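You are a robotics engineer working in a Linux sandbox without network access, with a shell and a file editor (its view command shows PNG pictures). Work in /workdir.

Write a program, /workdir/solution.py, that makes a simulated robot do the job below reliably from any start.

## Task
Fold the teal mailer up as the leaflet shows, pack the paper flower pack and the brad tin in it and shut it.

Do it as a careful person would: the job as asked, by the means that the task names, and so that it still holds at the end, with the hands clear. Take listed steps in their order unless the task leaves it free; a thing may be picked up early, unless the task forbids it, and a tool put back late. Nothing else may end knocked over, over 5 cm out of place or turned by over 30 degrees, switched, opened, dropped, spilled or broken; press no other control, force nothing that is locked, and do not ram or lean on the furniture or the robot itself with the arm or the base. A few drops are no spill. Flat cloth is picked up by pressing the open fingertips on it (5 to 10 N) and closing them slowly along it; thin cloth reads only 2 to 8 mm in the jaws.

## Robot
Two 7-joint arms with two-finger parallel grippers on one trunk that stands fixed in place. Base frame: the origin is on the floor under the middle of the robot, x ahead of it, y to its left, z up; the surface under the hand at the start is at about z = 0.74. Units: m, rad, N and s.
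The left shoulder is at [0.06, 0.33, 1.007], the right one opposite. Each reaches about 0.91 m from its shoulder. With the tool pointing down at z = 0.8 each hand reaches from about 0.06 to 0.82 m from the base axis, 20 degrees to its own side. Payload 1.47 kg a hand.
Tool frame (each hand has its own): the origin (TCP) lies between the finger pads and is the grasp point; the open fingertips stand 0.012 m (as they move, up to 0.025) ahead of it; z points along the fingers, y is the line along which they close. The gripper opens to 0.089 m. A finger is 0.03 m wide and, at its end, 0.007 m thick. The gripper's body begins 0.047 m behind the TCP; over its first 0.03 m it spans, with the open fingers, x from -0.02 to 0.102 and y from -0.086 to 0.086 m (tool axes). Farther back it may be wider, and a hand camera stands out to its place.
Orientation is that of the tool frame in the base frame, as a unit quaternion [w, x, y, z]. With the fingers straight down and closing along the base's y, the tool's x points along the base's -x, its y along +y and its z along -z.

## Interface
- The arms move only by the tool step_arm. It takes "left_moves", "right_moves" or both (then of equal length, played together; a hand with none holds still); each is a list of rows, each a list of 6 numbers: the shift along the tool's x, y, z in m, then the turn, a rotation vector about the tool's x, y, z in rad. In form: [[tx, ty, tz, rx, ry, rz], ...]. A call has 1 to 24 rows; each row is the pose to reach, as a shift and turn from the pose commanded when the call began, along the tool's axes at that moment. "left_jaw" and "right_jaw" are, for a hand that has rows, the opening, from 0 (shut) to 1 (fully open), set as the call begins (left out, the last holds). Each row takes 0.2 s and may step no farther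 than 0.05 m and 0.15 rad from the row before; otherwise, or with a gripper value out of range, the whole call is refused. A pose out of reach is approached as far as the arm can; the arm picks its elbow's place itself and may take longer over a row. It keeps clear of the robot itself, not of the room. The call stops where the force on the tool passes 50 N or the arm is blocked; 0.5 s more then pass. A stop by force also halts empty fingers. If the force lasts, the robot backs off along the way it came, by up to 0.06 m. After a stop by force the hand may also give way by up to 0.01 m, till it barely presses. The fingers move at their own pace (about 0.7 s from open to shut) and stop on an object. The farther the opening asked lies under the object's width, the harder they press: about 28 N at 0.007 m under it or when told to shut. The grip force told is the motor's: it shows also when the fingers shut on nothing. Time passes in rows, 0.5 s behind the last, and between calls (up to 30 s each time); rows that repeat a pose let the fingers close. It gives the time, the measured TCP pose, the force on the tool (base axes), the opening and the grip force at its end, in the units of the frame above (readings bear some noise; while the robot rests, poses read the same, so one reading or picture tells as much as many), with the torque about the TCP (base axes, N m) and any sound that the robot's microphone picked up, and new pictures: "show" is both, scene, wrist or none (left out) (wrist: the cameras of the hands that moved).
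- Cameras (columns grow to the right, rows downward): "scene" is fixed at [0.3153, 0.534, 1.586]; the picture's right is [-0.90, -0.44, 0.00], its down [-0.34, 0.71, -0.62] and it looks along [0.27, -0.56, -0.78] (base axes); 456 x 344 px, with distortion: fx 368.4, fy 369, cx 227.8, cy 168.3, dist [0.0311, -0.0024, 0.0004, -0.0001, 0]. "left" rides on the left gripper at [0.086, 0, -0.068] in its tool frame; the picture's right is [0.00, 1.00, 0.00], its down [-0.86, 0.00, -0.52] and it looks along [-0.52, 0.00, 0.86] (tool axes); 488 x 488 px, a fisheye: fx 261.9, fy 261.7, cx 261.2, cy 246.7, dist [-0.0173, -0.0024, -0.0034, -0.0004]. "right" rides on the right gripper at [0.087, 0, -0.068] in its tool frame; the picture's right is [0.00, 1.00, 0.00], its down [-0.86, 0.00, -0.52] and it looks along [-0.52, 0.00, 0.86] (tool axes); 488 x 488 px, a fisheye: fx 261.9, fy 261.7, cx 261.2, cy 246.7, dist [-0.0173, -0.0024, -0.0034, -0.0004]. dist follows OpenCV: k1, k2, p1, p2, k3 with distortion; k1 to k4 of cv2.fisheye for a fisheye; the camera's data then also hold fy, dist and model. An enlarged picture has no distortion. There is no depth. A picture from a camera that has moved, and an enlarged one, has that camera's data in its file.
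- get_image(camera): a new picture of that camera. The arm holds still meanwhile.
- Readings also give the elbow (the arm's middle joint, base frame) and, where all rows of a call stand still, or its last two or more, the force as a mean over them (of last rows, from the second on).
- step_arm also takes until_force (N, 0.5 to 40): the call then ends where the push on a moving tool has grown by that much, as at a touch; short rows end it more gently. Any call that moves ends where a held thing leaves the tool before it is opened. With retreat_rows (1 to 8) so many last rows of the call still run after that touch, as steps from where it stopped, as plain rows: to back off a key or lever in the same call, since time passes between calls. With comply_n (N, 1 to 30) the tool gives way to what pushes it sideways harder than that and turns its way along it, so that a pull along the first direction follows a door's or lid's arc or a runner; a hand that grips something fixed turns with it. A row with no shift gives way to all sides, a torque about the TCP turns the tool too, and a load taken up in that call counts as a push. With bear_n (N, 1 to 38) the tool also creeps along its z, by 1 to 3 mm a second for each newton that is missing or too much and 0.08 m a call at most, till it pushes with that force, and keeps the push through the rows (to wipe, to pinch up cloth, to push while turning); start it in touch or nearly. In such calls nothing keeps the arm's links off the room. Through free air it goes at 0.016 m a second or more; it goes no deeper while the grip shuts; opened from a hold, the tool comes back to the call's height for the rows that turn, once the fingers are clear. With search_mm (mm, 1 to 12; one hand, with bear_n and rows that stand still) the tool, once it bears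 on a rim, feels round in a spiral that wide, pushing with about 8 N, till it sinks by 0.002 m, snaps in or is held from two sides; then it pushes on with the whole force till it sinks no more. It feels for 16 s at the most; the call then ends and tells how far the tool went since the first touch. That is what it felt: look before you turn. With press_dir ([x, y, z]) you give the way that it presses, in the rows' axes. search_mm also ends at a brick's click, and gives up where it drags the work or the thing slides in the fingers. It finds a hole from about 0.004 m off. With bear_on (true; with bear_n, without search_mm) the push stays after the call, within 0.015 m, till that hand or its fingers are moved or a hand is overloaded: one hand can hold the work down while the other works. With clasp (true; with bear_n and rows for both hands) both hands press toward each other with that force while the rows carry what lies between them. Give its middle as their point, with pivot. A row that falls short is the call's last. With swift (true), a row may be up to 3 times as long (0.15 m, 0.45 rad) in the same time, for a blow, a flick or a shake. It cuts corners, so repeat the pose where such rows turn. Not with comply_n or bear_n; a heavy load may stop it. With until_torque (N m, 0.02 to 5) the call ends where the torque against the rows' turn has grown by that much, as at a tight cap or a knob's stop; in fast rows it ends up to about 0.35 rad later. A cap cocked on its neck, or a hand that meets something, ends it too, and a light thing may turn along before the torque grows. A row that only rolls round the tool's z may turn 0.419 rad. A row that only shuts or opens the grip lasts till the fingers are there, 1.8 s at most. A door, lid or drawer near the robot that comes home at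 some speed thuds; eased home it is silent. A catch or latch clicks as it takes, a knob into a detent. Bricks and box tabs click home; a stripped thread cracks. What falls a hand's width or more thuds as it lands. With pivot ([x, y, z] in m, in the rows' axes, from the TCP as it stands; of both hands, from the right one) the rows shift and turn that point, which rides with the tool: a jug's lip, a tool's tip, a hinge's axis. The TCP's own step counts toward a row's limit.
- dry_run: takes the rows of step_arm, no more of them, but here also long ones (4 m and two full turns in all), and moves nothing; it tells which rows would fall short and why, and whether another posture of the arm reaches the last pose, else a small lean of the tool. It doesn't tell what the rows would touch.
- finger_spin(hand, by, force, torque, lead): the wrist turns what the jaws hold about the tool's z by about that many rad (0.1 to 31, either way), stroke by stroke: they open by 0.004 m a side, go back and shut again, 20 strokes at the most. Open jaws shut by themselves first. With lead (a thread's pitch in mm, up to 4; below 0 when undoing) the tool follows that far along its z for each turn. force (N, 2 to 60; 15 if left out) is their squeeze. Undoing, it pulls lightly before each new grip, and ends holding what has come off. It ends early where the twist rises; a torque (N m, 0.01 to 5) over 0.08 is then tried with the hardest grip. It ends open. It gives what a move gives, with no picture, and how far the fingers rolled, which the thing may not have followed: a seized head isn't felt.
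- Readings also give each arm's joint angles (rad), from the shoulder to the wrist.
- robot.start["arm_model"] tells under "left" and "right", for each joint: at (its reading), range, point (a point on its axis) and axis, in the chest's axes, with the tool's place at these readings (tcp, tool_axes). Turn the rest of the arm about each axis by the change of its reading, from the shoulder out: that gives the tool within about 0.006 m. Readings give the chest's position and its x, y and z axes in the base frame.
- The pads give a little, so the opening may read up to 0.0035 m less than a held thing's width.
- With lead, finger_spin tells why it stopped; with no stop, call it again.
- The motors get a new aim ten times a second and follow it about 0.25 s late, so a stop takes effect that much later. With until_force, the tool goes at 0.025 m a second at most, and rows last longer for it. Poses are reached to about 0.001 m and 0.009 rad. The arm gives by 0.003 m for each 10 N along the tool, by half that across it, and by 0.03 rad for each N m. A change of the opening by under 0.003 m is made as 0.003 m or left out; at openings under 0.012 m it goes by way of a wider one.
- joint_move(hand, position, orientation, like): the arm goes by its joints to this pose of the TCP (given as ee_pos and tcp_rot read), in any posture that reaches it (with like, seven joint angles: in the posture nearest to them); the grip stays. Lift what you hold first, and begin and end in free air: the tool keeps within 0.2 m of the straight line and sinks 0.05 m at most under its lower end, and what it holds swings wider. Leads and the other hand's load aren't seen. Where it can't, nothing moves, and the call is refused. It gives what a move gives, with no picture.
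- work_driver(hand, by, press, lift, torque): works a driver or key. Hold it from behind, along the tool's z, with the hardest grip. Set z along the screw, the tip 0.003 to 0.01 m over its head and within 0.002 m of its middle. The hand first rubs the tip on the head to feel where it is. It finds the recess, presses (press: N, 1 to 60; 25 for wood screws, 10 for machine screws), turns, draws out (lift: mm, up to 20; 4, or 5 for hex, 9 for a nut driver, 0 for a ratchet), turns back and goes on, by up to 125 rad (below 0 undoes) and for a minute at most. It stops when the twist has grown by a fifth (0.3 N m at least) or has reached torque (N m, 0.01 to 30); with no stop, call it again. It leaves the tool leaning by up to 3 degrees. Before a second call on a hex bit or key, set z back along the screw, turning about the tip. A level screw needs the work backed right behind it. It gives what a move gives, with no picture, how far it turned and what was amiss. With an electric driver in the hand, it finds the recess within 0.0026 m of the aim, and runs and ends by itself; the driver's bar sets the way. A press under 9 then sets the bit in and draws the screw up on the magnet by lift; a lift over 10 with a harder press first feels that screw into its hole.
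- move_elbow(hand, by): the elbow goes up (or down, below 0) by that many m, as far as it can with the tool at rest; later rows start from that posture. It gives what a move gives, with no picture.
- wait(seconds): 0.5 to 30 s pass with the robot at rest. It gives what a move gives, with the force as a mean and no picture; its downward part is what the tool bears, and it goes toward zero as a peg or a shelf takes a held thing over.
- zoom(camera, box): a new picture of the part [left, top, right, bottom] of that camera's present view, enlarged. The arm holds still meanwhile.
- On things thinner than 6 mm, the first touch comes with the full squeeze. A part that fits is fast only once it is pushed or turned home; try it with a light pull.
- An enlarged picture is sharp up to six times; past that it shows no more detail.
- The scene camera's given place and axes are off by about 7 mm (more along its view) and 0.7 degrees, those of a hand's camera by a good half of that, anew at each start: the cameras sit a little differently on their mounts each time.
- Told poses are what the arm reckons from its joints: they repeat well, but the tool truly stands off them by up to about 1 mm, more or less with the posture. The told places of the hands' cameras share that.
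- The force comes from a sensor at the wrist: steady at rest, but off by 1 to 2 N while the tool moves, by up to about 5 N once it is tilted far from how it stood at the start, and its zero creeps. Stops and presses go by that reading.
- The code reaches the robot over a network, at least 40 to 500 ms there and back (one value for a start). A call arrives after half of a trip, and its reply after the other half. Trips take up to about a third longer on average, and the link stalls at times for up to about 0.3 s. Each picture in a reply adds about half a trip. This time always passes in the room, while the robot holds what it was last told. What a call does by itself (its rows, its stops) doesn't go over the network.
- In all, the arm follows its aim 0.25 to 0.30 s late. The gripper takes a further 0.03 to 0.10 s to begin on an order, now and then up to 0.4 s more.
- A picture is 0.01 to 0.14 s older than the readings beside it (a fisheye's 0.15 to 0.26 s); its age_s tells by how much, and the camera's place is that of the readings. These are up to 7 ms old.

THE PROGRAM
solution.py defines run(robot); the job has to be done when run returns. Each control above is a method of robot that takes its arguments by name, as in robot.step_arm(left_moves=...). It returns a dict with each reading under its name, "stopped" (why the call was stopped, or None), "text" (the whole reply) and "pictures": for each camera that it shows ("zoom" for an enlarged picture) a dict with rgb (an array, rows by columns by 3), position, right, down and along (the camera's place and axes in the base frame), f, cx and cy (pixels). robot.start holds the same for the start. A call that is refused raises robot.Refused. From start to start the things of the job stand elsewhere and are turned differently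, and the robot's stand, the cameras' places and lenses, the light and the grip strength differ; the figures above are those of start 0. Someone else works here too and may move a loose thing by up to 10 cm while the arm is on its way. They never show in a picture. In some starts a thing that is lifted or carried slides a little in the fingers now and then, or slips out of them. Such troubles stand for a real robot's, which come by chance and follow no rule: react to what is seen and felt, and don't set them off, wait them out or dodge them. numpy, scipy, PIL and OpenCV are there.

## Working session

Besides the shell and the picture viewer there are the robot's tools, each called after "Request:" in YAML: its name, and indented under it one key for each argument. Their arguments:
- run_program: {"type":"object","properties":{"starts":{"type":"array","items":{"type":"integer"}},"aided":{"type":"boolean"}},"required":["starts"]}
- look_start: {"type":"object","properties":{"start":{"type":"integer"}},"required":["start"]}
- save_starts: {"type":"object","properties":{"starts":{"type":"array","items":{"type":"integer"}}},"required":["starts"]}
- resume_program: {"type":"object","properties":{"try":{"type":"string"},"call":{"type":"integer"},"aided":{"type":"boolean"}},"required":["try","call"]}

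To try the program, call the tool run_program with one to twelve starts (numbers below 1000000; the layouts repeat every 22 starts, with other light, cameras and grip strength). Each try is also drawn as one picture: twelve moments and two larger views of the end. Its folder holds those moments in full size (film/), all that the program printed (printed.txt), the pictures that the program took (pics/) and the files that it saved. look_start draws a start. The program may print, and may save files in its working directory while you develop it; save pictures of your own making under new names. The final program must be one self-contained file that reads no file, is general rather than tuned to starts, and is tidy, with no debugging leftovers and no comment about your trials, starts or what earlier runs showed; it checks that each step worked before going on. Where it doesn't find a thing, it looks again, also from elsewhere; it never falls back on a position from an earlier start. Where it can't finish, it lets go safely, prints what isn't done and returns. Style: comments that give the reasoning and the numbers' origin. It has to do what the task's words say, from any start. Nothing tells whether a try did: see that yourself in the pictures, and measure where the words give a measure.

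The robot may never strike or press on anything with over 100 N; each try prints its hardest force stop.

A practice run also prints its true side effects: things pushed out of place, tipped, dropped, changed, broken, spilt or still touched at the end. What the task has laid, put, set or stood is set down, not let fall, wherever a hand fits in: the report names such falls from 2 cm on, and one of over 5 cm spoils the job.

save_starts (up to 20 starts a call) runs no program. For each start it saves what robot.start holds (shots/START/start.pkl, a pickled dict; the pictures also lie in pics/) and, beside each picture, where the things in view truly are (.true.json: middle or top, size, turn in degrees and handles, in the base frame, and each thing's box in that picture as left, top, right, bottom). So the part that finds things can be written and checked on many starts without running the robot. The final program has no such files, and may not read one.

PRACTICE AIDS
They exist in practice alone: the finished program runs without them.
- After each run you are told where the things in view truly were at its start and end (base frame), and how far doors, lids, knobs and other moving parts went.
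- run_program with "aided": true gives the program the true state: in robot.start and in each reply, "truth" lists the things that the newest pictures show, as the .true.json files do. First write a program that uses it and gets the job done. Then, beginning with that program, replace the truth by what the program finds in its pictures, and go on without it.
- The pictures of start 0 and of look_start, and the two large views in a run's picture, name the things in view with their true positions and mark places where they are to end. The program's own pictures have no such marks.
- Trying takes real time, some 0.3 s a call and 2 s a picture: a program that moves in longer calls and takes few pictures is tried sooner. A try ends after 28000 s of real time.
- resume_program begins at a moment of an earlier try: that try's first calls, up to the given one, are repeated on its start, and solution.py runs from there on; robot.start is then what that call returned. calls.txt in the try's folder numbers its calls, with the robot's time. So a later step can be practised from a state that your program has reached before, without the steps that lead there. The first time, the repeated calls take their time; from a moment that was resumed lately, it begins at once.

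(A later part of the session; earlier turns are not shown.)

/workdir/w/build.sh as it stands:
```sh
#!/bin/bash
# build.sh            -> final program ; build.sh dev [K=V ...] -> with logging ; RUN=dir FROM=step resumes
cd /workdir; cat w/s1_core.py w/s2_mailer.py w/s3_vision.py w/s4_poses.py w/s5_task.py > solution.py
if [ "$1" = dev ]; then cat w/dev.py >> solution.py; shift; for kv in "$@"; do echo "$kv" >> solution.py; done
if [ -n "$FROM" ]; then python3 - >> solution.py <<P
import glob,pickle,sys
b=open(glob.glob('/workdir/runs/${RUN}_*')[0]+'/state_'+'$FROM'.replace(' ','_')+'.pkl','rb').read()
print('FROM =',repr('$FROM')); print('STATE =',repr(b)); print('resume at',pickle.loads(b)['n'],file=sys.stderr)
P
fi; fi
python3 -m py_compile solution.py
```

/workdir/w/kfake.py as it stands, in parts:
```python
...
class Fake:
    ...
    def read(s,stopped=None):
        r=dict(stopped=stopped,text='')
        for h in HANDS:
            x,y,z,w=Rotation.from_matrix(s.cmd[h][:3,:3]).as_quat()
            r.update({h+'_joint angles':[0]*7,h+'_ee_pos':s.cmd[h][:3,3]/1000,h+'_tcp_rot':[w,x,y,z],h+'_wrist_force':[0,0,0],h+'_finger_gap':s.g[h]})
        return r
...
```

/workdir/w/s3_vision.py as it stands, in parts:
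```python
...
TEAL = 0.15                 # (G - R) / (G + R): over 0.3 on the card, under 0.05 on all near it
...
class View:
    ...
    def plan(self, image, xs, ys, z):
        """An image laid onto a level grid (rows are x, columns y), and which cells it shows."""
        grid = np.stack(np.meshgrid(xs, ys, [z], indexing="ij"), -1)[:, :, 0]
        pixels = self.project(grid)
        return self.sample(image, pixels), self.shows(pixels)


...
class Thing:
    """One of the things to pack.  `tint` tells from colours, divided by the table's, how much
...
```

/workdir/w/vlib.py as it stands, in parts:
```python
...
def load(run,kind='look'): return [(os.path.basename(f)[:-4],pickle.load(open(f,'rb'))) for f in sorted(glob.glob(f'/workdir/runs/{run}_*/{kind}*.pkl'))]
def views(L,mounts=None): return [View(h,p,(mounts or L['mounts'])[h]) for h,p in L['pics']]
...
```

```bash
cd /workdir && sed -i "s/'^\[0-9\]+ \[sj\] \[a-z_>\]\*travel \[^|\]\*(\\\\|\\\\| \.\*)?\$'/'^[0-9]+ [sj] ([a-z_>]*travel|travel>_change_post) [^|]*(\\\\|\\\\| .*)?\$'/" w/lg.sh && cat w/lg.sh && RUN=049 FROM='left ears in' w/build.sh dev "TRIES=2" "CHEAT=False"
```

```text
#!/bin/bash
# lg.sh [from to] : log lines of the newest run (or RUN=nnn) without the travel calls
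cd /workdir; d=$(ls -dt runs/${RUN}*/ | head -1); echo $d
if [ -z "$1" ]; then cut -c1-250 $d/printed.txt; else awk -v a=$1 -v b=$2 '$1>=a && $1<=b' $d/log.txt | if [ -z "$ALL" ]; then grep -v -E '^[0-9]+ [sj] ([a-z_>]*travel|travel>_change_post) [^|]*(\|\| .*)?$'; else cat; fi | cut -c1-${W:-200}; fi
```

Request:
resume_program:
  try: "049_start9"
  call: 143
  aided: true

```text
start 9: the program ran to its end; ended at 795 s after 297 calls; force stops 0; side effects: none; picture: runs/051_start9/film.png
truly, at the start (base frame, m): teal mailer middle [0.598, 0.081, 0.741], turned -57.0 degrees; paper flower pack middle [0.664, 0.335, 0.749], turned -37.0 degrees; teal mailer inside top [0.601, 0.083, 0.743], turned -57.0 degrees; brad tin middle [0.628, -0.219, 0.749], turned -178.0 degrees; teal mailer left inner wall middle [0.497, 0.237, 0.741], turned to 0.0 degrees (shut 90.0, open 0.0); teal mailer left wall top middle [0.515, 0.209, 0.741], turned to 0.0 degrees (shut 90.0, open 0.0); teal mailer left back ear middle [0.608, 0.217, 0.741], turned to 0.0 degrees (shut 90.0, open 0.0); teal mailer left outer wall middle [0.533, 0.181, 0.741], turned to -0.0 degrees (shut 90.0, open 0.0); teal mailer left lid wing middle [0.684, 0.255, 0.741], turned to 0.0 degrees (shut 90.0, open 0.0); teal mailer right front ear middle [0.587, -0.055, 0.741], turned to -0.0 degrees (shut 90.0, open 0.0); teal mailer left front ear middle [0.469, 0.127, 0.741], turned to -0.0 degrees (shut 90.0, open 0.0); teal mailer front wall middle [0.527, 0.035, 0.741], turned to 0.0 degrees (shut 90.0, open 0.0); teal mailer back wall middle [0.668, 0.126, 0.741], turned to -0.0 degrees (shut 90.0, open 0.0); teal mailer lid middle [0.737, 0.171, 0.741], turned to -0.0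 degrees (shut 90.0, open 0.0); teal mailer tuck flap middle [0.804, 0.214, 0.741], turned to -0.0 degrees (shut 90.0, open 0.0); teal mailer right outer wall middle [0.662, -0.019, 0.741], turned to -0.0 degrees (shut 90.0, open 0.0)
truly, at the end (base frame, m): teal mailer middle [0.506, -0.004, 0.741], turned -90.0 degrees; paper flower pack middle [0.506, 0.043, 0.752], turned -179.0 degrees; teal mailer inside top [0.51, -0.004, 0.743], turned -90.0 degrees; brad tin middle [0.505, -0.031, 0.752], turned -117.0 degrees; teal mailer tuck flap middle [0.556, -0.004, 0.933], turned to -0.0 degrees (shut 90.0, open 0.0); teal mailer right lid wing middle [0.559, -0.103, 0.855], turned to 0.3 degrees (shut 90.0, open 0.0); teal mailer left lid wing middle [0.558, 0.096, 0.855], turned to 0.1 degrees (shut 90.0, open 0.0); teal mailer right wall top middle [0.506, -0.089, 0.803], turned to 81.9 degrees (shut 90.0, open 0.0); teal mailer left wall top middle [0.505, 0.081, 0.803], turned to 81.5 degrees (shut 90.0, open 0.0); teal mailer lid middle [0.559, -0.004, 0.854], turned to 2.4 degrees (shut 90.0, open 0.0); teal mailer right outer wall middle [0.506, -0.092, 0.772], turned to 89.6 degrees (shut 90.0, open 0.0); teal mailer right inner wall middle [0.506, -0.085, 0.773], turned to 97.4 degrees (shut 90.0, open 0.0); teal mailer left outer wall middle [0.505, 0.085, 0.772], turned to 89.6 degrees (shut 90.0, open 0.0); teal mailer left inner wall middle [0.505, 0.077, 0.774], turned to 97.7 degrees (shut 90.0, open 0.0); teal mailer left back ear middle [0.535, 0.081, 0.771], turned to 89.5 degrees (shut 90.0, open 0.0); teal mailer front wall middle [0.452, -0.004, 0.772], turned to 89.7 degrees (shut 90.0, open 0.0)
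truly, parts that move: teal mailer left inner wall turns from 90 (shut) to 0 (open) degrees: 0 at the start, 0 to 109.7 on the way, 97.7 at the end; teal mailer left wall top turns from 90 (shut) to 0 (open) degrees: 0 at the start, 0 to 99.1 on the way, 81.5 at the end; teal mailer left back ear turns from 90 (shut) to 0 (open) degrees: 0 at the start, -0.4 to 172 on the way, 89.5 at the end; teal mailer left outer wall turns from 90 (shut) to 0 (open) degrees: -0 at the start, -1 to 90.4 on the way, 89.6 at the end; teal mailer left lid wing turns from 90 (shut) to 0 (open) degrees: 0 at the start, 0 to 0.1 on the way, 0.1 at the end; teal mailer right front ear turns from 90 (shut) to 0 (open) degrees: -0 at the start, -0 to 172 on the way, 89.5 at the end; teal mailer left front ear turns from 90 (shut) to 0 (open) degrees: -0 at the start, -0.2 to 172 on the way, 89.5 at the end; teal mailer front wall turns from 90 (shut) to 0 (open) degrees: 0 at the start, -0.3 to 94.1 on the way, 89.7 at the end
[0] == left ears in
[41] look x=509(-0.6) y=0(+0.3) yaw=0(-0.4) FW=60(+0.0?) BW=60(+0.0?) LFE=90(-0.7) LBE=91(-0.0)
[41] == right ears in
[82] look x=509(-0.5) y=-1(+0.4) yaw=-0(-0.0) FW=60(+0.0?) BW=58(+0.0?) RFE=90(+0.0) RBE=90(-0.2)
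[82] == right side wall locked
[122] wall x=508(-0.9) y=0(+0.7) yaw=0(+0.2) BW=89(+1.1)
[136] wall x=506(-0.2) y=0(+0.9) yaw=1(-0.5) BW=89(+1.8)
[164] look x=506(+0.2) y=0(+1.0) yaw=0(+0.0) FW=90(+0.0?) BW=90(+0.0?) ROW=90(+0.1) RWT=81(+9.0) RIW=98(-8.0)
[164] == left side wall locked
[210] look x=506(+0.6) y=0(-0.0) yaw=0(-0.0) FW=89(+0.0?) BW=91(+0.0?) LOW=90(-2.4) LWT=82(+8.6) LIW=98(-7.7)
[210] == paper flower pack packed
[215]   paper flower pack [650.1 339.3  59.7] [ 1.1  1.3 -0.3]
[217]   paper flower pack [650.5 340.   60. ] [ 1.5  2.  -0. ]
[237] look x=506(+0.5) y=0(-0.0) yaw=0(-0.0)
[242]   paper flower pack [507.5  43.5   0. ] [ 0.5 -3.5 -1. ]
[242] == brad tin packed
[247]   brad tin [ 629.6 -239.3  -26.6] [  1.6  -1.3 -28.6]
[249]   brad tin [ 631. -239.  -90.] [  3.  -1. -92.]
brad tin packed: right hand out of reach, approached as far as the arm can: row 14 (row 14: the arm would meet the other arm; short by 0.008 m and 0.017 rad)
[267] look x=506(-0.1) y=-4(-0.1) yaw=0(+0.2)
[272]   brad tin None 
[277]   brad tin None 
[281]   brad tin None 
[285]   brad tin None 
[289]   brad tin None 
[293]   brad tin None 
[297]   brad tin None 
Not done: the brad tin found
```

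```bash
cd /workdir && w/lg.sh 164 275; ls runs/051_start9 runs/051_start9/pics | head -80 | tr '\n' ' '
```

```text
runs/051_start9/
169 s fold_side>pinch R[-0.4 -85. 13.7] F[0.2 -0.1 0.8] g30.4 e0.6 || M(506,0,0,t0) RIW=98 RWT=81 RFE=90 LBE=90 RBE=90 LFE=90 ROW=90 lid=2 BW=88 FW=90
170 s pinch>set_jaws R[-0.5 -85.1 13.7] F[0.2 -0.1 0.8] g9.1 e0.6 || M(506,0,0,t0) RIW=99 RWT=82 RFE=90 LBE=90 RBE=90 LFE=90 ROW=90 lid=2 BW=88 FW=90
180 s fold_side R[-0.3 -88.8 14.2] F[0.5 0.3 0.3] g9.1 e0.4 || M(506,-3,0,t15) RIW=99 RWT=82 RFE=90 RBE=90 LFE=90 ROW=90 lid=2 BW=88 FW=90
181 s fold_side L[-16.5 202. 38.7] F[-0.4 0.1 -0.1] g36.5 e0.7 || M(506,-3,0,t15) RIW=99 RWT=82 RFE=90 RBE=90 ROW=90 lid=2 BW=88 FW=90
182 s fold_side L[-16.3 174. 65.1] F[-0.3 0.4 -0.9] g36.0 e0.6 R[0. -85.8 13.8] F[0.2 -0.5 1.] g9.1 e0.9 || M(506,0,0,t1) RIW=98 LIW=6 RWT=82 LWT=7 RFE=90 RBE=90 LFE=90 ROW=90 LOW=44 BW=88 FW=90
183 s fold_side L[-16. 78.9 82.6] F[-0.6 1.5 1.1] g36.5 e0.6 || M(506,0,0,t0) RIW=98 LIW=13 RWT=82 LWT=28 RFE=90 LBE=90 RBE=90 LFE=90 ROW=90 LOW=90
184 s fold_side L[-16.4 74.5 62.] F[0.5 0. 2.4] g36.5 e0.9 || M(506,0,0,t0) RIW=98 LIW=11 RWT=82 LWT=65 RFE=90 LBE=90 RBE=90 LFE=90 ROW=90 LOW=90
185 s fold_side L[-16.4 71.6 8.8] F[-0.1 -0.3 1.1] g36.5 e1.3 || M(506,0,0,t0) RIW=98 LIW=54 RWT=82 LWT=99 RFE=90 LBE=90 RBE=90 LFE=90 ROW=90 LOW=90 FW=90
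186 s fold_side L[-16.2 75.4 8.2] F[0.1 0.1 0.5] g28.5 e0.6 || M(506,0,0,t0) RIW=98 LIW=62 RWT=82 LWT=98 RFE=90 LBE=89 RBE=90 LFE=89 ROW=90 LOW=89 FW=90
187 s fold_side L[-16.3 79.3 9.5] F[-0.3 -0.6 2.] g21.1 e1.1 || M(506,0,0,t0) RIW=99 LIW=86 RWT=82 LWT=82 RFE=90 LBE=89 RBE=90 LFE=89 ROW=90 LOW=89 FW=90
188 s fold_side L[-16.1 83.6 9.9] F[-0.2 -0.9 2.7] g12.0 e1.4 || M(506,0,0,t0) RIW=99 LIW=108 RWT=82 LWT=70 RFE=90 LBE=90 RBE=90 LFE=90 ROW=90 LOW=90 FW=90
189 s fold_side L[-16.2 84.9 9.8] F[-0.8 0.1 3.] g9.1 e1.5 || M(506,0,0,t0) RIW=99 LIW=110 RWT=82 LWT=70 RFE=90 LBE=90 RBE=90 LFE=90 ROW=90 LOW=90 FW=90
190 s fold_side>set_jaws L[-16.3 85.1 8.6] F[0. 0.3 -0.2] g24.3 e0.6 || M(506,0,0,t0) RIW=99 LIW=101 RWT=82 LWT=78 RFE=90 LBE=90 RBE=90 LFE=90 ROW=90 LOW=90 FW=90
191 s fold_side>lift_off L[-15.7 85.6 78.9] F[-0.3 0.3 0.] g24.3 e0.5 || M(506,0,0,t0) RIW=99 LIW=101 RWT=82 LWT=78 RFE=90 LBE=90 RBE=90 LFE=90 ROW=90 LOW=90
192 s fold_side>set_jaws L[-16.6 85.7 78.8] F[-0.5 0.4 -0.1] g0.0 e0.8 || M(506,0,0,t0) RIW=99 LIW=101 RWT=82 LWT=79 RFE=90 LBE=90 RBE=90 LFE=90 ROW=90 LOW=90
193 s fold_side L[-15.6 80.9 63.9] F[-2.6 0.7 12.] g0.0 e7.0 | heard: click, click || M(506,0,0,t0) RIW=99 LIW=98 RWT=82 LWT=82 RFE=90 LBE=90 RBE=90 LFE=90 ROW=90 LOW=90
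194 s fold_side L[-15.6 84.2 90.5] F[-0.3 0.2 -0.3] g0.0 e1.0 || M(506,0,0,t0) RIW=99 LIW=98 RWT=82 LWT=82 RFE=90 LBE=90 RBE=90 LFE=90 ROW=90 LOW=90
195 s unpinch>set_jaws R[0.3 -85.4 13.7] F[0.2 0. 0.9] g24.3 e0.5 || M(506,0,0,t0) RIW=97 LIW=98 RWT=82 LWT=82 RFE=90 LBE=90 RBE=90 LFE=90 ROW=90 LOW=90
196 s fold_side>unpinch R[-15.5 -85.3 91.8] F[0. -0.5 0.4] g24.3 e0.9 || M(506,0,0,t0) RIW=97 LIW=98 RWT=82 LWT=82 RFE=90 LBE=90 RBE=90 LFE=90 ROW=90 LOW=90
216 s pack>pick L[145. 339.3 50.4] F[-0.4 0.4 -0.6] g88.8 e0.6 || M(506,0,0,t0) RIW=97 RWT=82 RFE=90 LBE=90 RBE=90 ROW=90 lid=2 BW=89 FW=90
218 s pack>pick L[145.8 339.5 50.5] F[0.1 0.5 -0.2] g88.8 e0.3 || M(506,0,0,t0) RIW=97 RWT=82 RFE=90 LBE=90 RBE=90 ROW=90 lid=2 BW=89 FW=90
219 s pack>pick L[145.8 339.6 5.6] F[0. 0.9 -0.6] g71.5 e0.2 || M(506,0,0,t0) RIW=97 RWT=82 RFE=90 LBE=90 RBE=90 ROW=90 LOW=90 lid=2 BW=89
220 s pick>set_jaws L[145.7 339.6 5.5] F[-0.2 0.6 -0.4] g45.1 e0.2 || M(506,0,0,t0) RIW=97 RWT=82 RFE=90 LBE=90 RBE=90 ROW=90 LOW=90 lid=2 BW=89
221 s pack>carry_thing L[-0.3 235.1 14.8] F[-0.1 0.3 -0.5] g45.1 e0.4 || M(506,0,0,t0) RIW=97 LIW=98 RWT=82 LWT=82 RFE=90 LBE=90 RBE=90 LFE=90 ROW=90 LOW=90
222 s pack>carry_thing L[2. 149.6 14.2] F[-0.2 0.5 -0.7] g45.1 e0.8 || M(506,0,0,t0) LIW=98 RWT=82 LWT=82 LBE=90 LFE=90 ROW=90 LOW=90 lid=2 BW=89 FW=90
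223 s pack>carry_thing L[2.4 17.8 78.5] F[-0.4 0.3 -0.5] g45.1 e0.3 || M(506,0,0,t0) RIW=97 LIW=98 RWT=82 LWT=82 LBE=90 LFE=90 LOW=90 lid=2 BW=89 FW=90
224 s pack>set_down L[1.8 18.5 12.4] F[0.1 0.6 -0.6] g45.1 e0.7 || M(506,0,0,t0) RIW=97 LIW=98 RWT=82 LWT=82 RFE=90 LBE=90 LFE=90 ROW=90 LOW=90 lid=2 BW=89 FW=90
225 s set_down>touch L[2.2 17.9 8.3] F[-0.2 0.6 -0.3] g45.1 e3.8 | stopped in row 4 (left hand): the force on the tool changed by as much as was asked; the commanded pose now lies on the row's line, a
226 s set_down>set_jaws L[2.2 17.9 8.3] F[0. 0.6 -0.2] g51.2 e0.0 || M(506,0,0,t0) RIW=97 LIW=98 RWT=82 LWT=82 RFE=90 LBE=90 LFE=90 ROW=90 LOW=90 lid=2 BW=89 FW=90
227 s pack>lift_off L[2.9 17.7 85.] F[-0.2 0.2 -0.4] g51.2 e1.0 || M(506,0,0,t0) RIW=97 LIW=98 RWT=82 LWT=82 LBE=90 LFE=90 LOW=90 lid=2 BW=89 FW=90
228 s pack L[1.9 -18.1 67.9] F[0. 0.8 -0.4] g0.0 e0.4 || M(506,0,0,t0) RIW=97 LIW=98 RWT=82 LWT=82 RFE=90 RBE=90 ROW=90 lid=2 BW=89 FW=90
229 s pack L[1.7 11.4 9.6] F[0.2 -0.1 -0.5] g0.0 e0.3 || M(506,0,0,t0) RIW=97 LIW=98 RWT=82 LWT=82 RFE=90 LBE=90 LFE=90 ROW=90 LOW=90 lid=2 BW=89 FW=90
230 s pack L[2.6 7.4 88.6] F[0.3 0.3 -0.5] g0.0 e1.0 || M(506,0,0,t0) RIW=97 LIW=98 RWT=82 LWT=82 LBE=90 LFE=90 LOW=90 lid=2 BW=89 FW=90
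248 s pack>pick R[121.9 -240.4 50.2] F[-0.1 0.3 1.1] g88.8 e0.4 || M(506,0,0,t0) RIW=97 LIW=98 RWT=82 LWT=82 RFE=90 RBE=90 ROW=90 LOW=90 lid=2
250 s pack>pick R[122.9 -240.1 50.3] F[-0.1 0.3 1.] g88.8 e0.7 || M(506,0,0,t0) RIW=97 LIW=98 RWT=82 LWT=82 RFE=90 RBE=90 ROW=90 LOW=90 lid=2
251 s pack>pick R[123.3 -240. 4.6] F[-0.1 0.2 1.2] g74.9 e0.7 || M(506,0,0,t0) RIW=97 LIW=98 RWT=82 LWT=82 RFE=90 RBE=90 ROW=90 LOW=90 lid=2
252 s pick>set_jaws R[123.2 -240.1 4.9] F[-0.1 0.2 1.2] g48.0 e0.5 || M(506,0,0,t0) RIW=97 LIW=98 RWT=82 LWT=82 RFE=90 RBE=90 ROW=90 LOW=90 lid=2
253 s pack>carry_thing R[0.6 -235.3 14.1] F[0.4 0.3 0.4] g48.0 e0.3 || M(506,0,0,t0) RIW=97 LIW=98 RWT=82 LWT=82 RFE=90 RBE=90 ROW=90 LOW=90 lid=2
254 s pack>carry_thing R[2.5 -150.4 14.2] F[0.2 0.1 0.7] g48.0 e0.4 || M(506,0,0,t0) RIW=97 RWT=82 LWT=82 RFE=90 RBE=90 ROW=90 lid=2 BW=89 FW=90
255 s pack>carry_thing R[2.5 -26.2 77.6] F[0. 0.4 0.6] g48.0 e8.2 | right hand out of reach, approached as far as the arm can: row 14 (row 14: the arm would meet the other arm; short by 0.008 m and 0.
256 s let_go>touch R[2.7 -26.5 30.] F[0. 0.3 0.5] g48.0 e0.5 || M(506,0,0,t0) RIW=97 LIW=98 RWT=82 LWT=82 RFE=90 RBE=90 ROW=90 lid=2 BW=89 FW=90
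257 s let_go>touch R[2.1 -26.1 7.8] F[0. 0.4 1.4] g48.0 e26.2 | stopped in row 13 (right hand): the force on the tool changed by as much as was asked; the commanded pose now lies on the row's line, as
258 s unpinch>set_jaws R[2. -26.1 7.8] F[0. 0.6 1.4] g61.6 e0.1 || M(506,-4,0,t0) RIW=97 LIW=98 RWT=82 LWT=82 RFE=90 RBE=90 LFE=90 ROW=90 LOW=90 lid=2 BW=89 FW=90
259 s let_go>unpinch R[-10.3 -26.3 76.] F[-0.1 0.2 0.8] g61.6 e0.9 || M(506,-4,0,t0) RIW=97 LIW=98 RWT=82 LWT=82 RFE=90 RBE=90 ROW=90 lid=2 BW=89 FW=90
runs/051_start9: calls.txt film film.png log.txt look041.pkl look082.pkl look122.pkl look136.pkl look164.pkl look210.pkl look237.pkl look267.pkl pics printed.txt solution.py state_brad_tin_packed.pkl state_left_ears_in.pkl state_left_side_wall_locked.pkl state_paper_flower_pack_packed.pkl state_right_ears_in.pkl state_right_side_wall_locked.pkl thing215.pkl thing217.pkl thing242.pkl thing247.pkl thing249.pkl thing272.pkl thing277.pkl thing281.pkl thing285.pkl thing289.pkl thing293.pkl thing297.pkl  runs/051_start9/pics: 176_right.json 176_right.png 221_left.json 221_left.png 222_right.json 222_right.png 266_left.json 266_left.png 267_right.json 267_right.png 309_left.json 309_left.png 310_right.json 310_right.png 323_left.json 323_left.png 324_right.json 324_right.png 353_left.json 353_left.png 354_right.json 354_right.png 402_left.json 402_left.png 403_right.json 403_right.png 408_left.json 408_left.png 410_left.json 410_left.png 430_left.json 430_left.png 431_right.json 431_right.png 436_left.json 436_left.png 442_right.json 442_right.png 444_right.json 444_right.png 462_left.json 462_left.png 463_right.json 463_right.png 
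```

View /workdir/runs/051_start9/film.png

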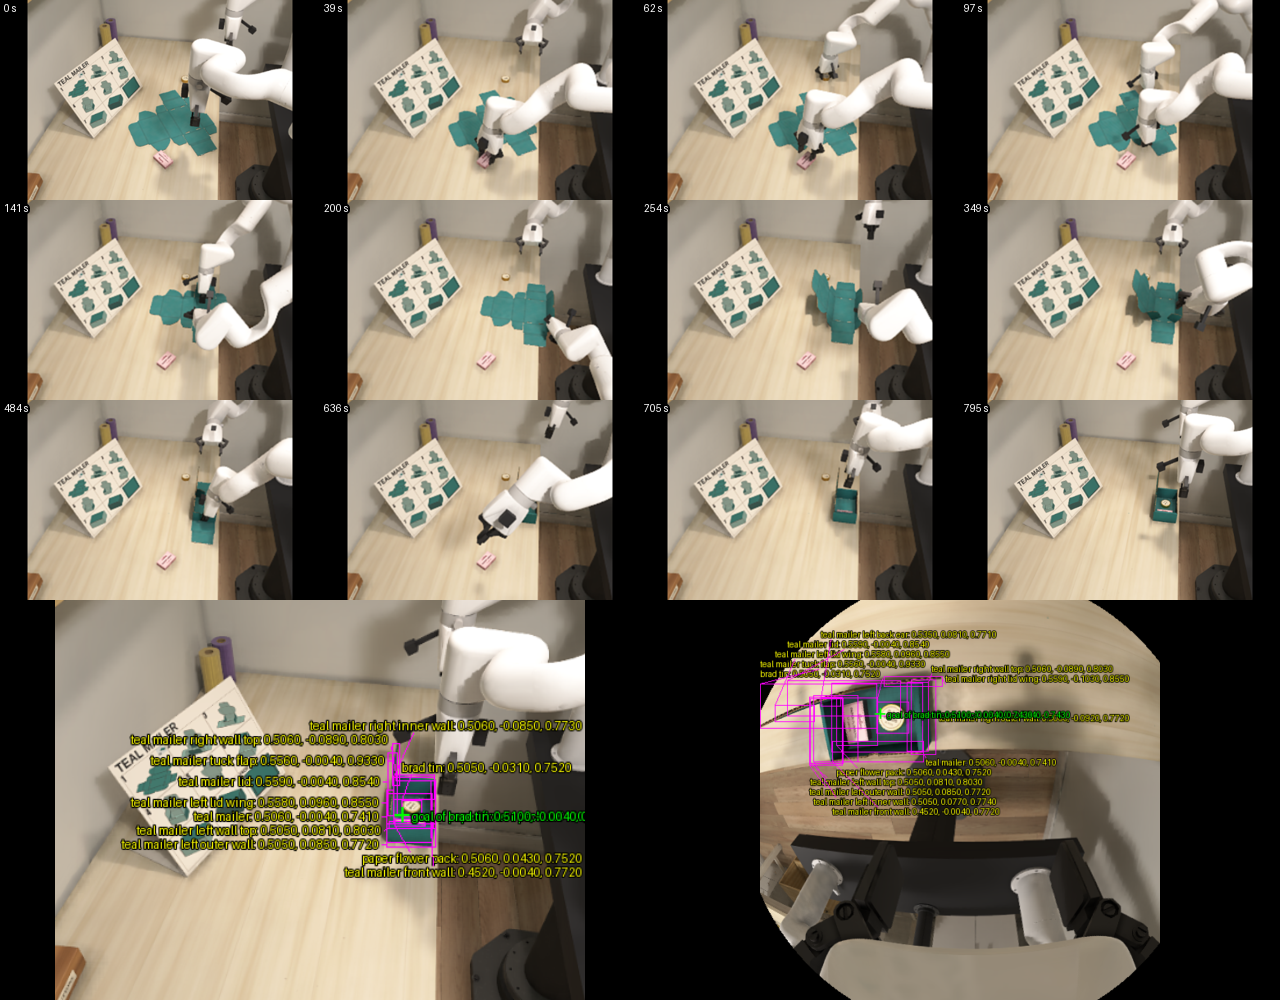

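```bash
cd /workdir && cat w/vlib.py; cat /tmp/v1.py; ls runs/051_start9/pics | grep png | tail -16 | tr '\n' ' '; cat w/mont.py; P=runs/051_start9/pics; python3 w/mont.py /tmp/m.png 3 440 $P/408_left.png $P/410_left.png $P/436_left.png $P/442_right.png $P/444_right.png $P/468_right.png
```

```text
import sys,pickle,glob,os
exec(''.join(open(f'/workdir/w/{f}.py').read() for f in ('s1_core','s2_mailer','s3_vision','s4_poses','s5_task')))
np.set_printoptions(precision=1,suppress=True,linewidth=200)
def load(run,kind='look'): return [(os.path.basename(f)[:-4],pickle.load(open(f,'rb'))) for f in sorted(glob.glob(f'/workdir/runs/{run}_*/{kind}*.pkl'))]
def views(L,mounts=None): return [View(h,p,(mounts or L['mounts'])[h]) for h,p in L['pics']]
def true_mounts(Ls,skip=()):
    m={h:np.array(v) for h,v in Ls[0]['mounts'].items()}
    for h in HANDS:
        V=[(v,L['true']) for L in Ls for v in views(L,m) if v.hand==h]
        for reach in (6,4,3,3):
            for v,_ in V: v.remount(m[h])
            M=[match_edges(v,s,reach) for v,s in V]; P=[outline_points(s) for _,s in V]
            def mis(x):
                o=[]
                for (v,s),(i,n,p,_),pts in zip(V,M,P): v.remount(x); o.append((v.project(pts[i])*n).sum(1)-p)
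                return np.concatenate(o)
            e=mis(m[h]); J=np.array([(mis(m[h]+.01*d)-e)/.01 for d in np.eye(6)]+[-np.ones(len(e))]).T; c=np.zeros(7)
            for t in (2,1,.7):
                w=1/(1+((e+J@c)/t)**2)**2; c=-np.linalg.solve(J.T*w@J+1e-3*np.eye(7),J.T*w@e)
            m[h]=m[h]+c[:6]
        print(h,np.round(m[h],2).tolist(),'edge bias px',round(c[6],2),'rms',round(np.sqrt((w*(e+J@c)**2).sum()/w.sum()),2),'survey',np.round(Ls[0]['mounts'][h],2).tolist())
    return m
exec(open('/workdir/w/vlib.py').read())
for run in ('044','049'):
    Ls=[L for _,L in load(run)]; m=true_mounts(Ls)
    for name,L in load(run,'thing'):
        t=L['T'][L['name']]; th=[x for x in (Thing("paper flower pack", 75, 46, pink, 41),Thing("brad tin", 49, 49, gold, -18)) if x.name==L['name']][0]
        true=vec(1000*t['centre'][0],1000*t['centre'][1],t['yaw']); print(name,L['name'],th.find(views(L),740)-true,th.find(views(L,m),740)-true,t['size'])
        cv2.imwrite(f'/tmp/{run}{name}.png',L['pics'][0][1]['rgb'][...,::-1])
408_left.png 410_left.png 430_left.png 431_right.png 436_left.png 442_right.png 444_right.png 462_left.png 463_right.png 468_right.png 473_left.png 477_right.png 481_left.png 486_right.png 490_left.png 494_right.png import sys
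from PIL import Image, ImageDraw
def mont(files,out,cols=3,w=None,crop=None):
    ims=[Image.open(f).convert('RGB') for f in files]
    if crop: ims=[i.crop(crop) for i in ims]
    if w: ims=[i.resize((w,int(i.height*w/i.width)),Image.LANCZOS) for i in ims]
    W=max(i.width for i in ims);H=max(i.height for i in ims)
    im=Image.new('RGB',(W*cols,H*((len(ims)+cols-1)//cols)))
    for k,i in enumerate(ims):
        ImageDraw.Draw(i).text((2,2),files[k].split('/')[-1][:-4],fill=(255,255,0))
        im.paste(i,(W*(k%cols),H*(k//cols)))
    im.save(out)
if __name__=='__main__':
    mont(sys.argv[4:],sys.argv[1],int(sys.argv[2]),int(sys.argv[3]))
```

View /tmp/m.png

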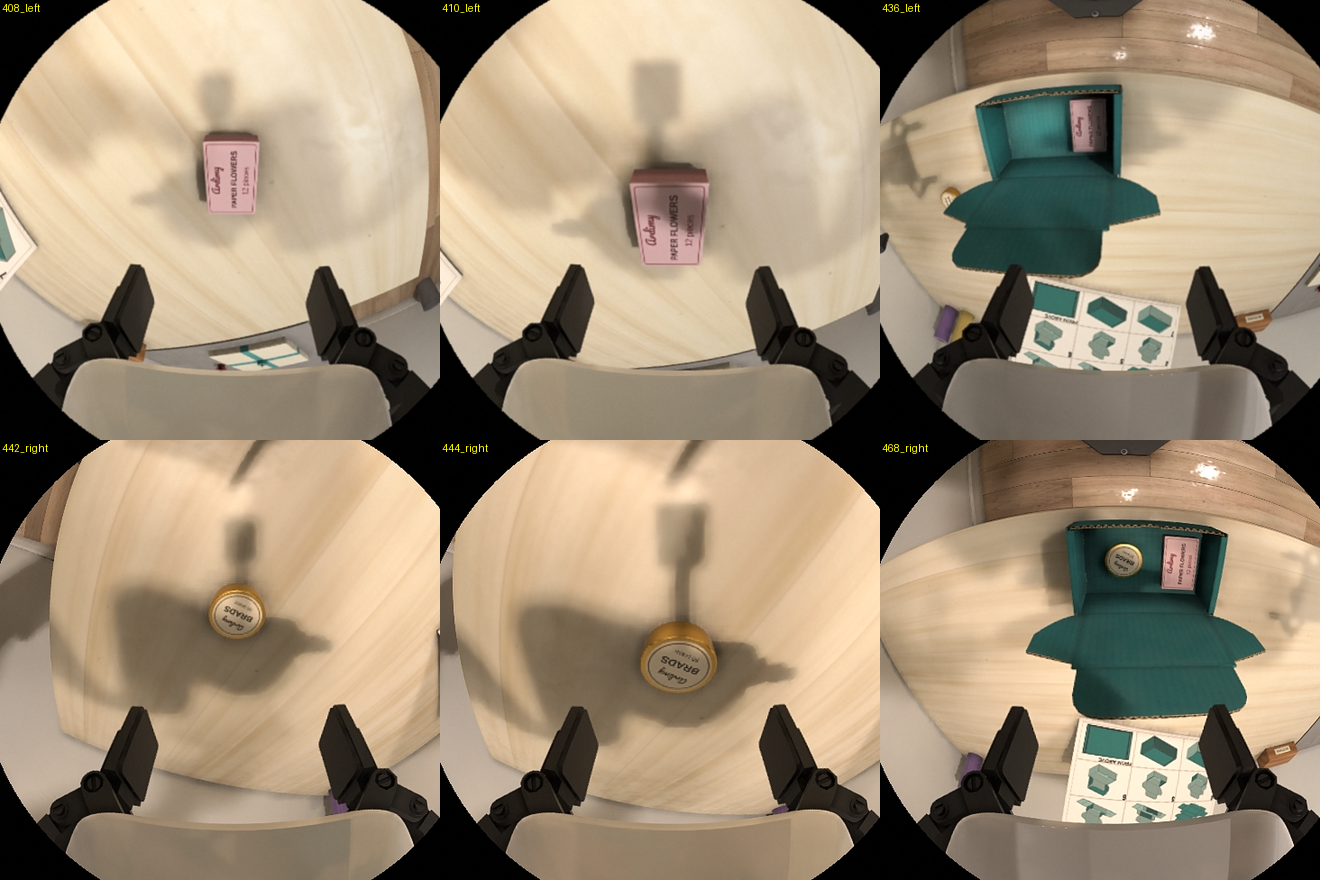

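```bash
cd /workdir && cat > /tmp/v2.py <<'E'
exec(open('/workdir/w/vlib.py').read())
TH={t.name:t for t in (Thing("paper flower pack", 75, 46, pink, 41),Thing("brad tin", 49, 49, gold, -18))}
rows=[]
for run,ns in (('049',('thing017',)),('051',('thing242','thing249','thing272','thing297'))):
    for name,L in load(run,'thing'):
        if name not in ns: continue
        t=L['T'][L['name']]; th=TH[L['name']]; v=views(L)[-1]
        cx,cy=round(1000*t['centre'][0]),round(1000*t['centre'][1])
        xs, ys = np.arange(250, 850.0), np.arange(-650, 650.0)
        rgb,shown=v.plan(v.rgb,xs,ys,L['z']+9)
        bare = shown & (rgb[..., 0] >= rgb[..., 1]) & (rgb[..., 1] > 70)
        colours = cv2.GaussianBlur(rgb, (0, 0), 1) / np.median(rgb[bare], axis=0) + 0.08
        tint=th.tint(*colours.transpose(2,0,1)); teal=v.plan(v.teal,xs,ys,L['z']+9)[0]
        sl=(slice(cx-250-70,cx-250+70),slice(cy+650-70,cy+650+70))
        g=lambda a: np.repeat(np.clip(a[sl]*255,0,255)[...,None],3,2)
        rows.append(np.vstack([rgb[sl],g(tint),g((teal>TEAL)*1.)])); print(name,np.median(rgb[bare],axis=0),t['size'],len(L['pics']))
im=np.uint8(np.hstack(rows))[...,::-1]; cv2.imwrite('/tmp/m.png',cv2.resize(im,None,fx=1.8,fy=1.8))
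E
python3 /tmp/v2.py; python3 w/mont.py /tmp/m2.png 6 200 $(for i in 0 1 2 3 4 5 6 7 8 10 11 12 13 14 15 16 17 18 19 20 21; do ls shots/$i/pics/*left.png | head -1; done)
```

```text
thing017 [248.8 236.  207.6] [0.075, 0.046, 0.018] 1
thing242 [197.7 176.2 146.4] [0.075, 0.046, 0.018] 1
thing249 [195.8 171.8 143.4] [0.049, 0.049, 0.018] 1
thing272 [208.7 179.3 145.1] [0.049, 0.049, 0.018] 1
thing297 [176.7 146.2 119.2] [0.049, 0.049, 0.018] 1
```

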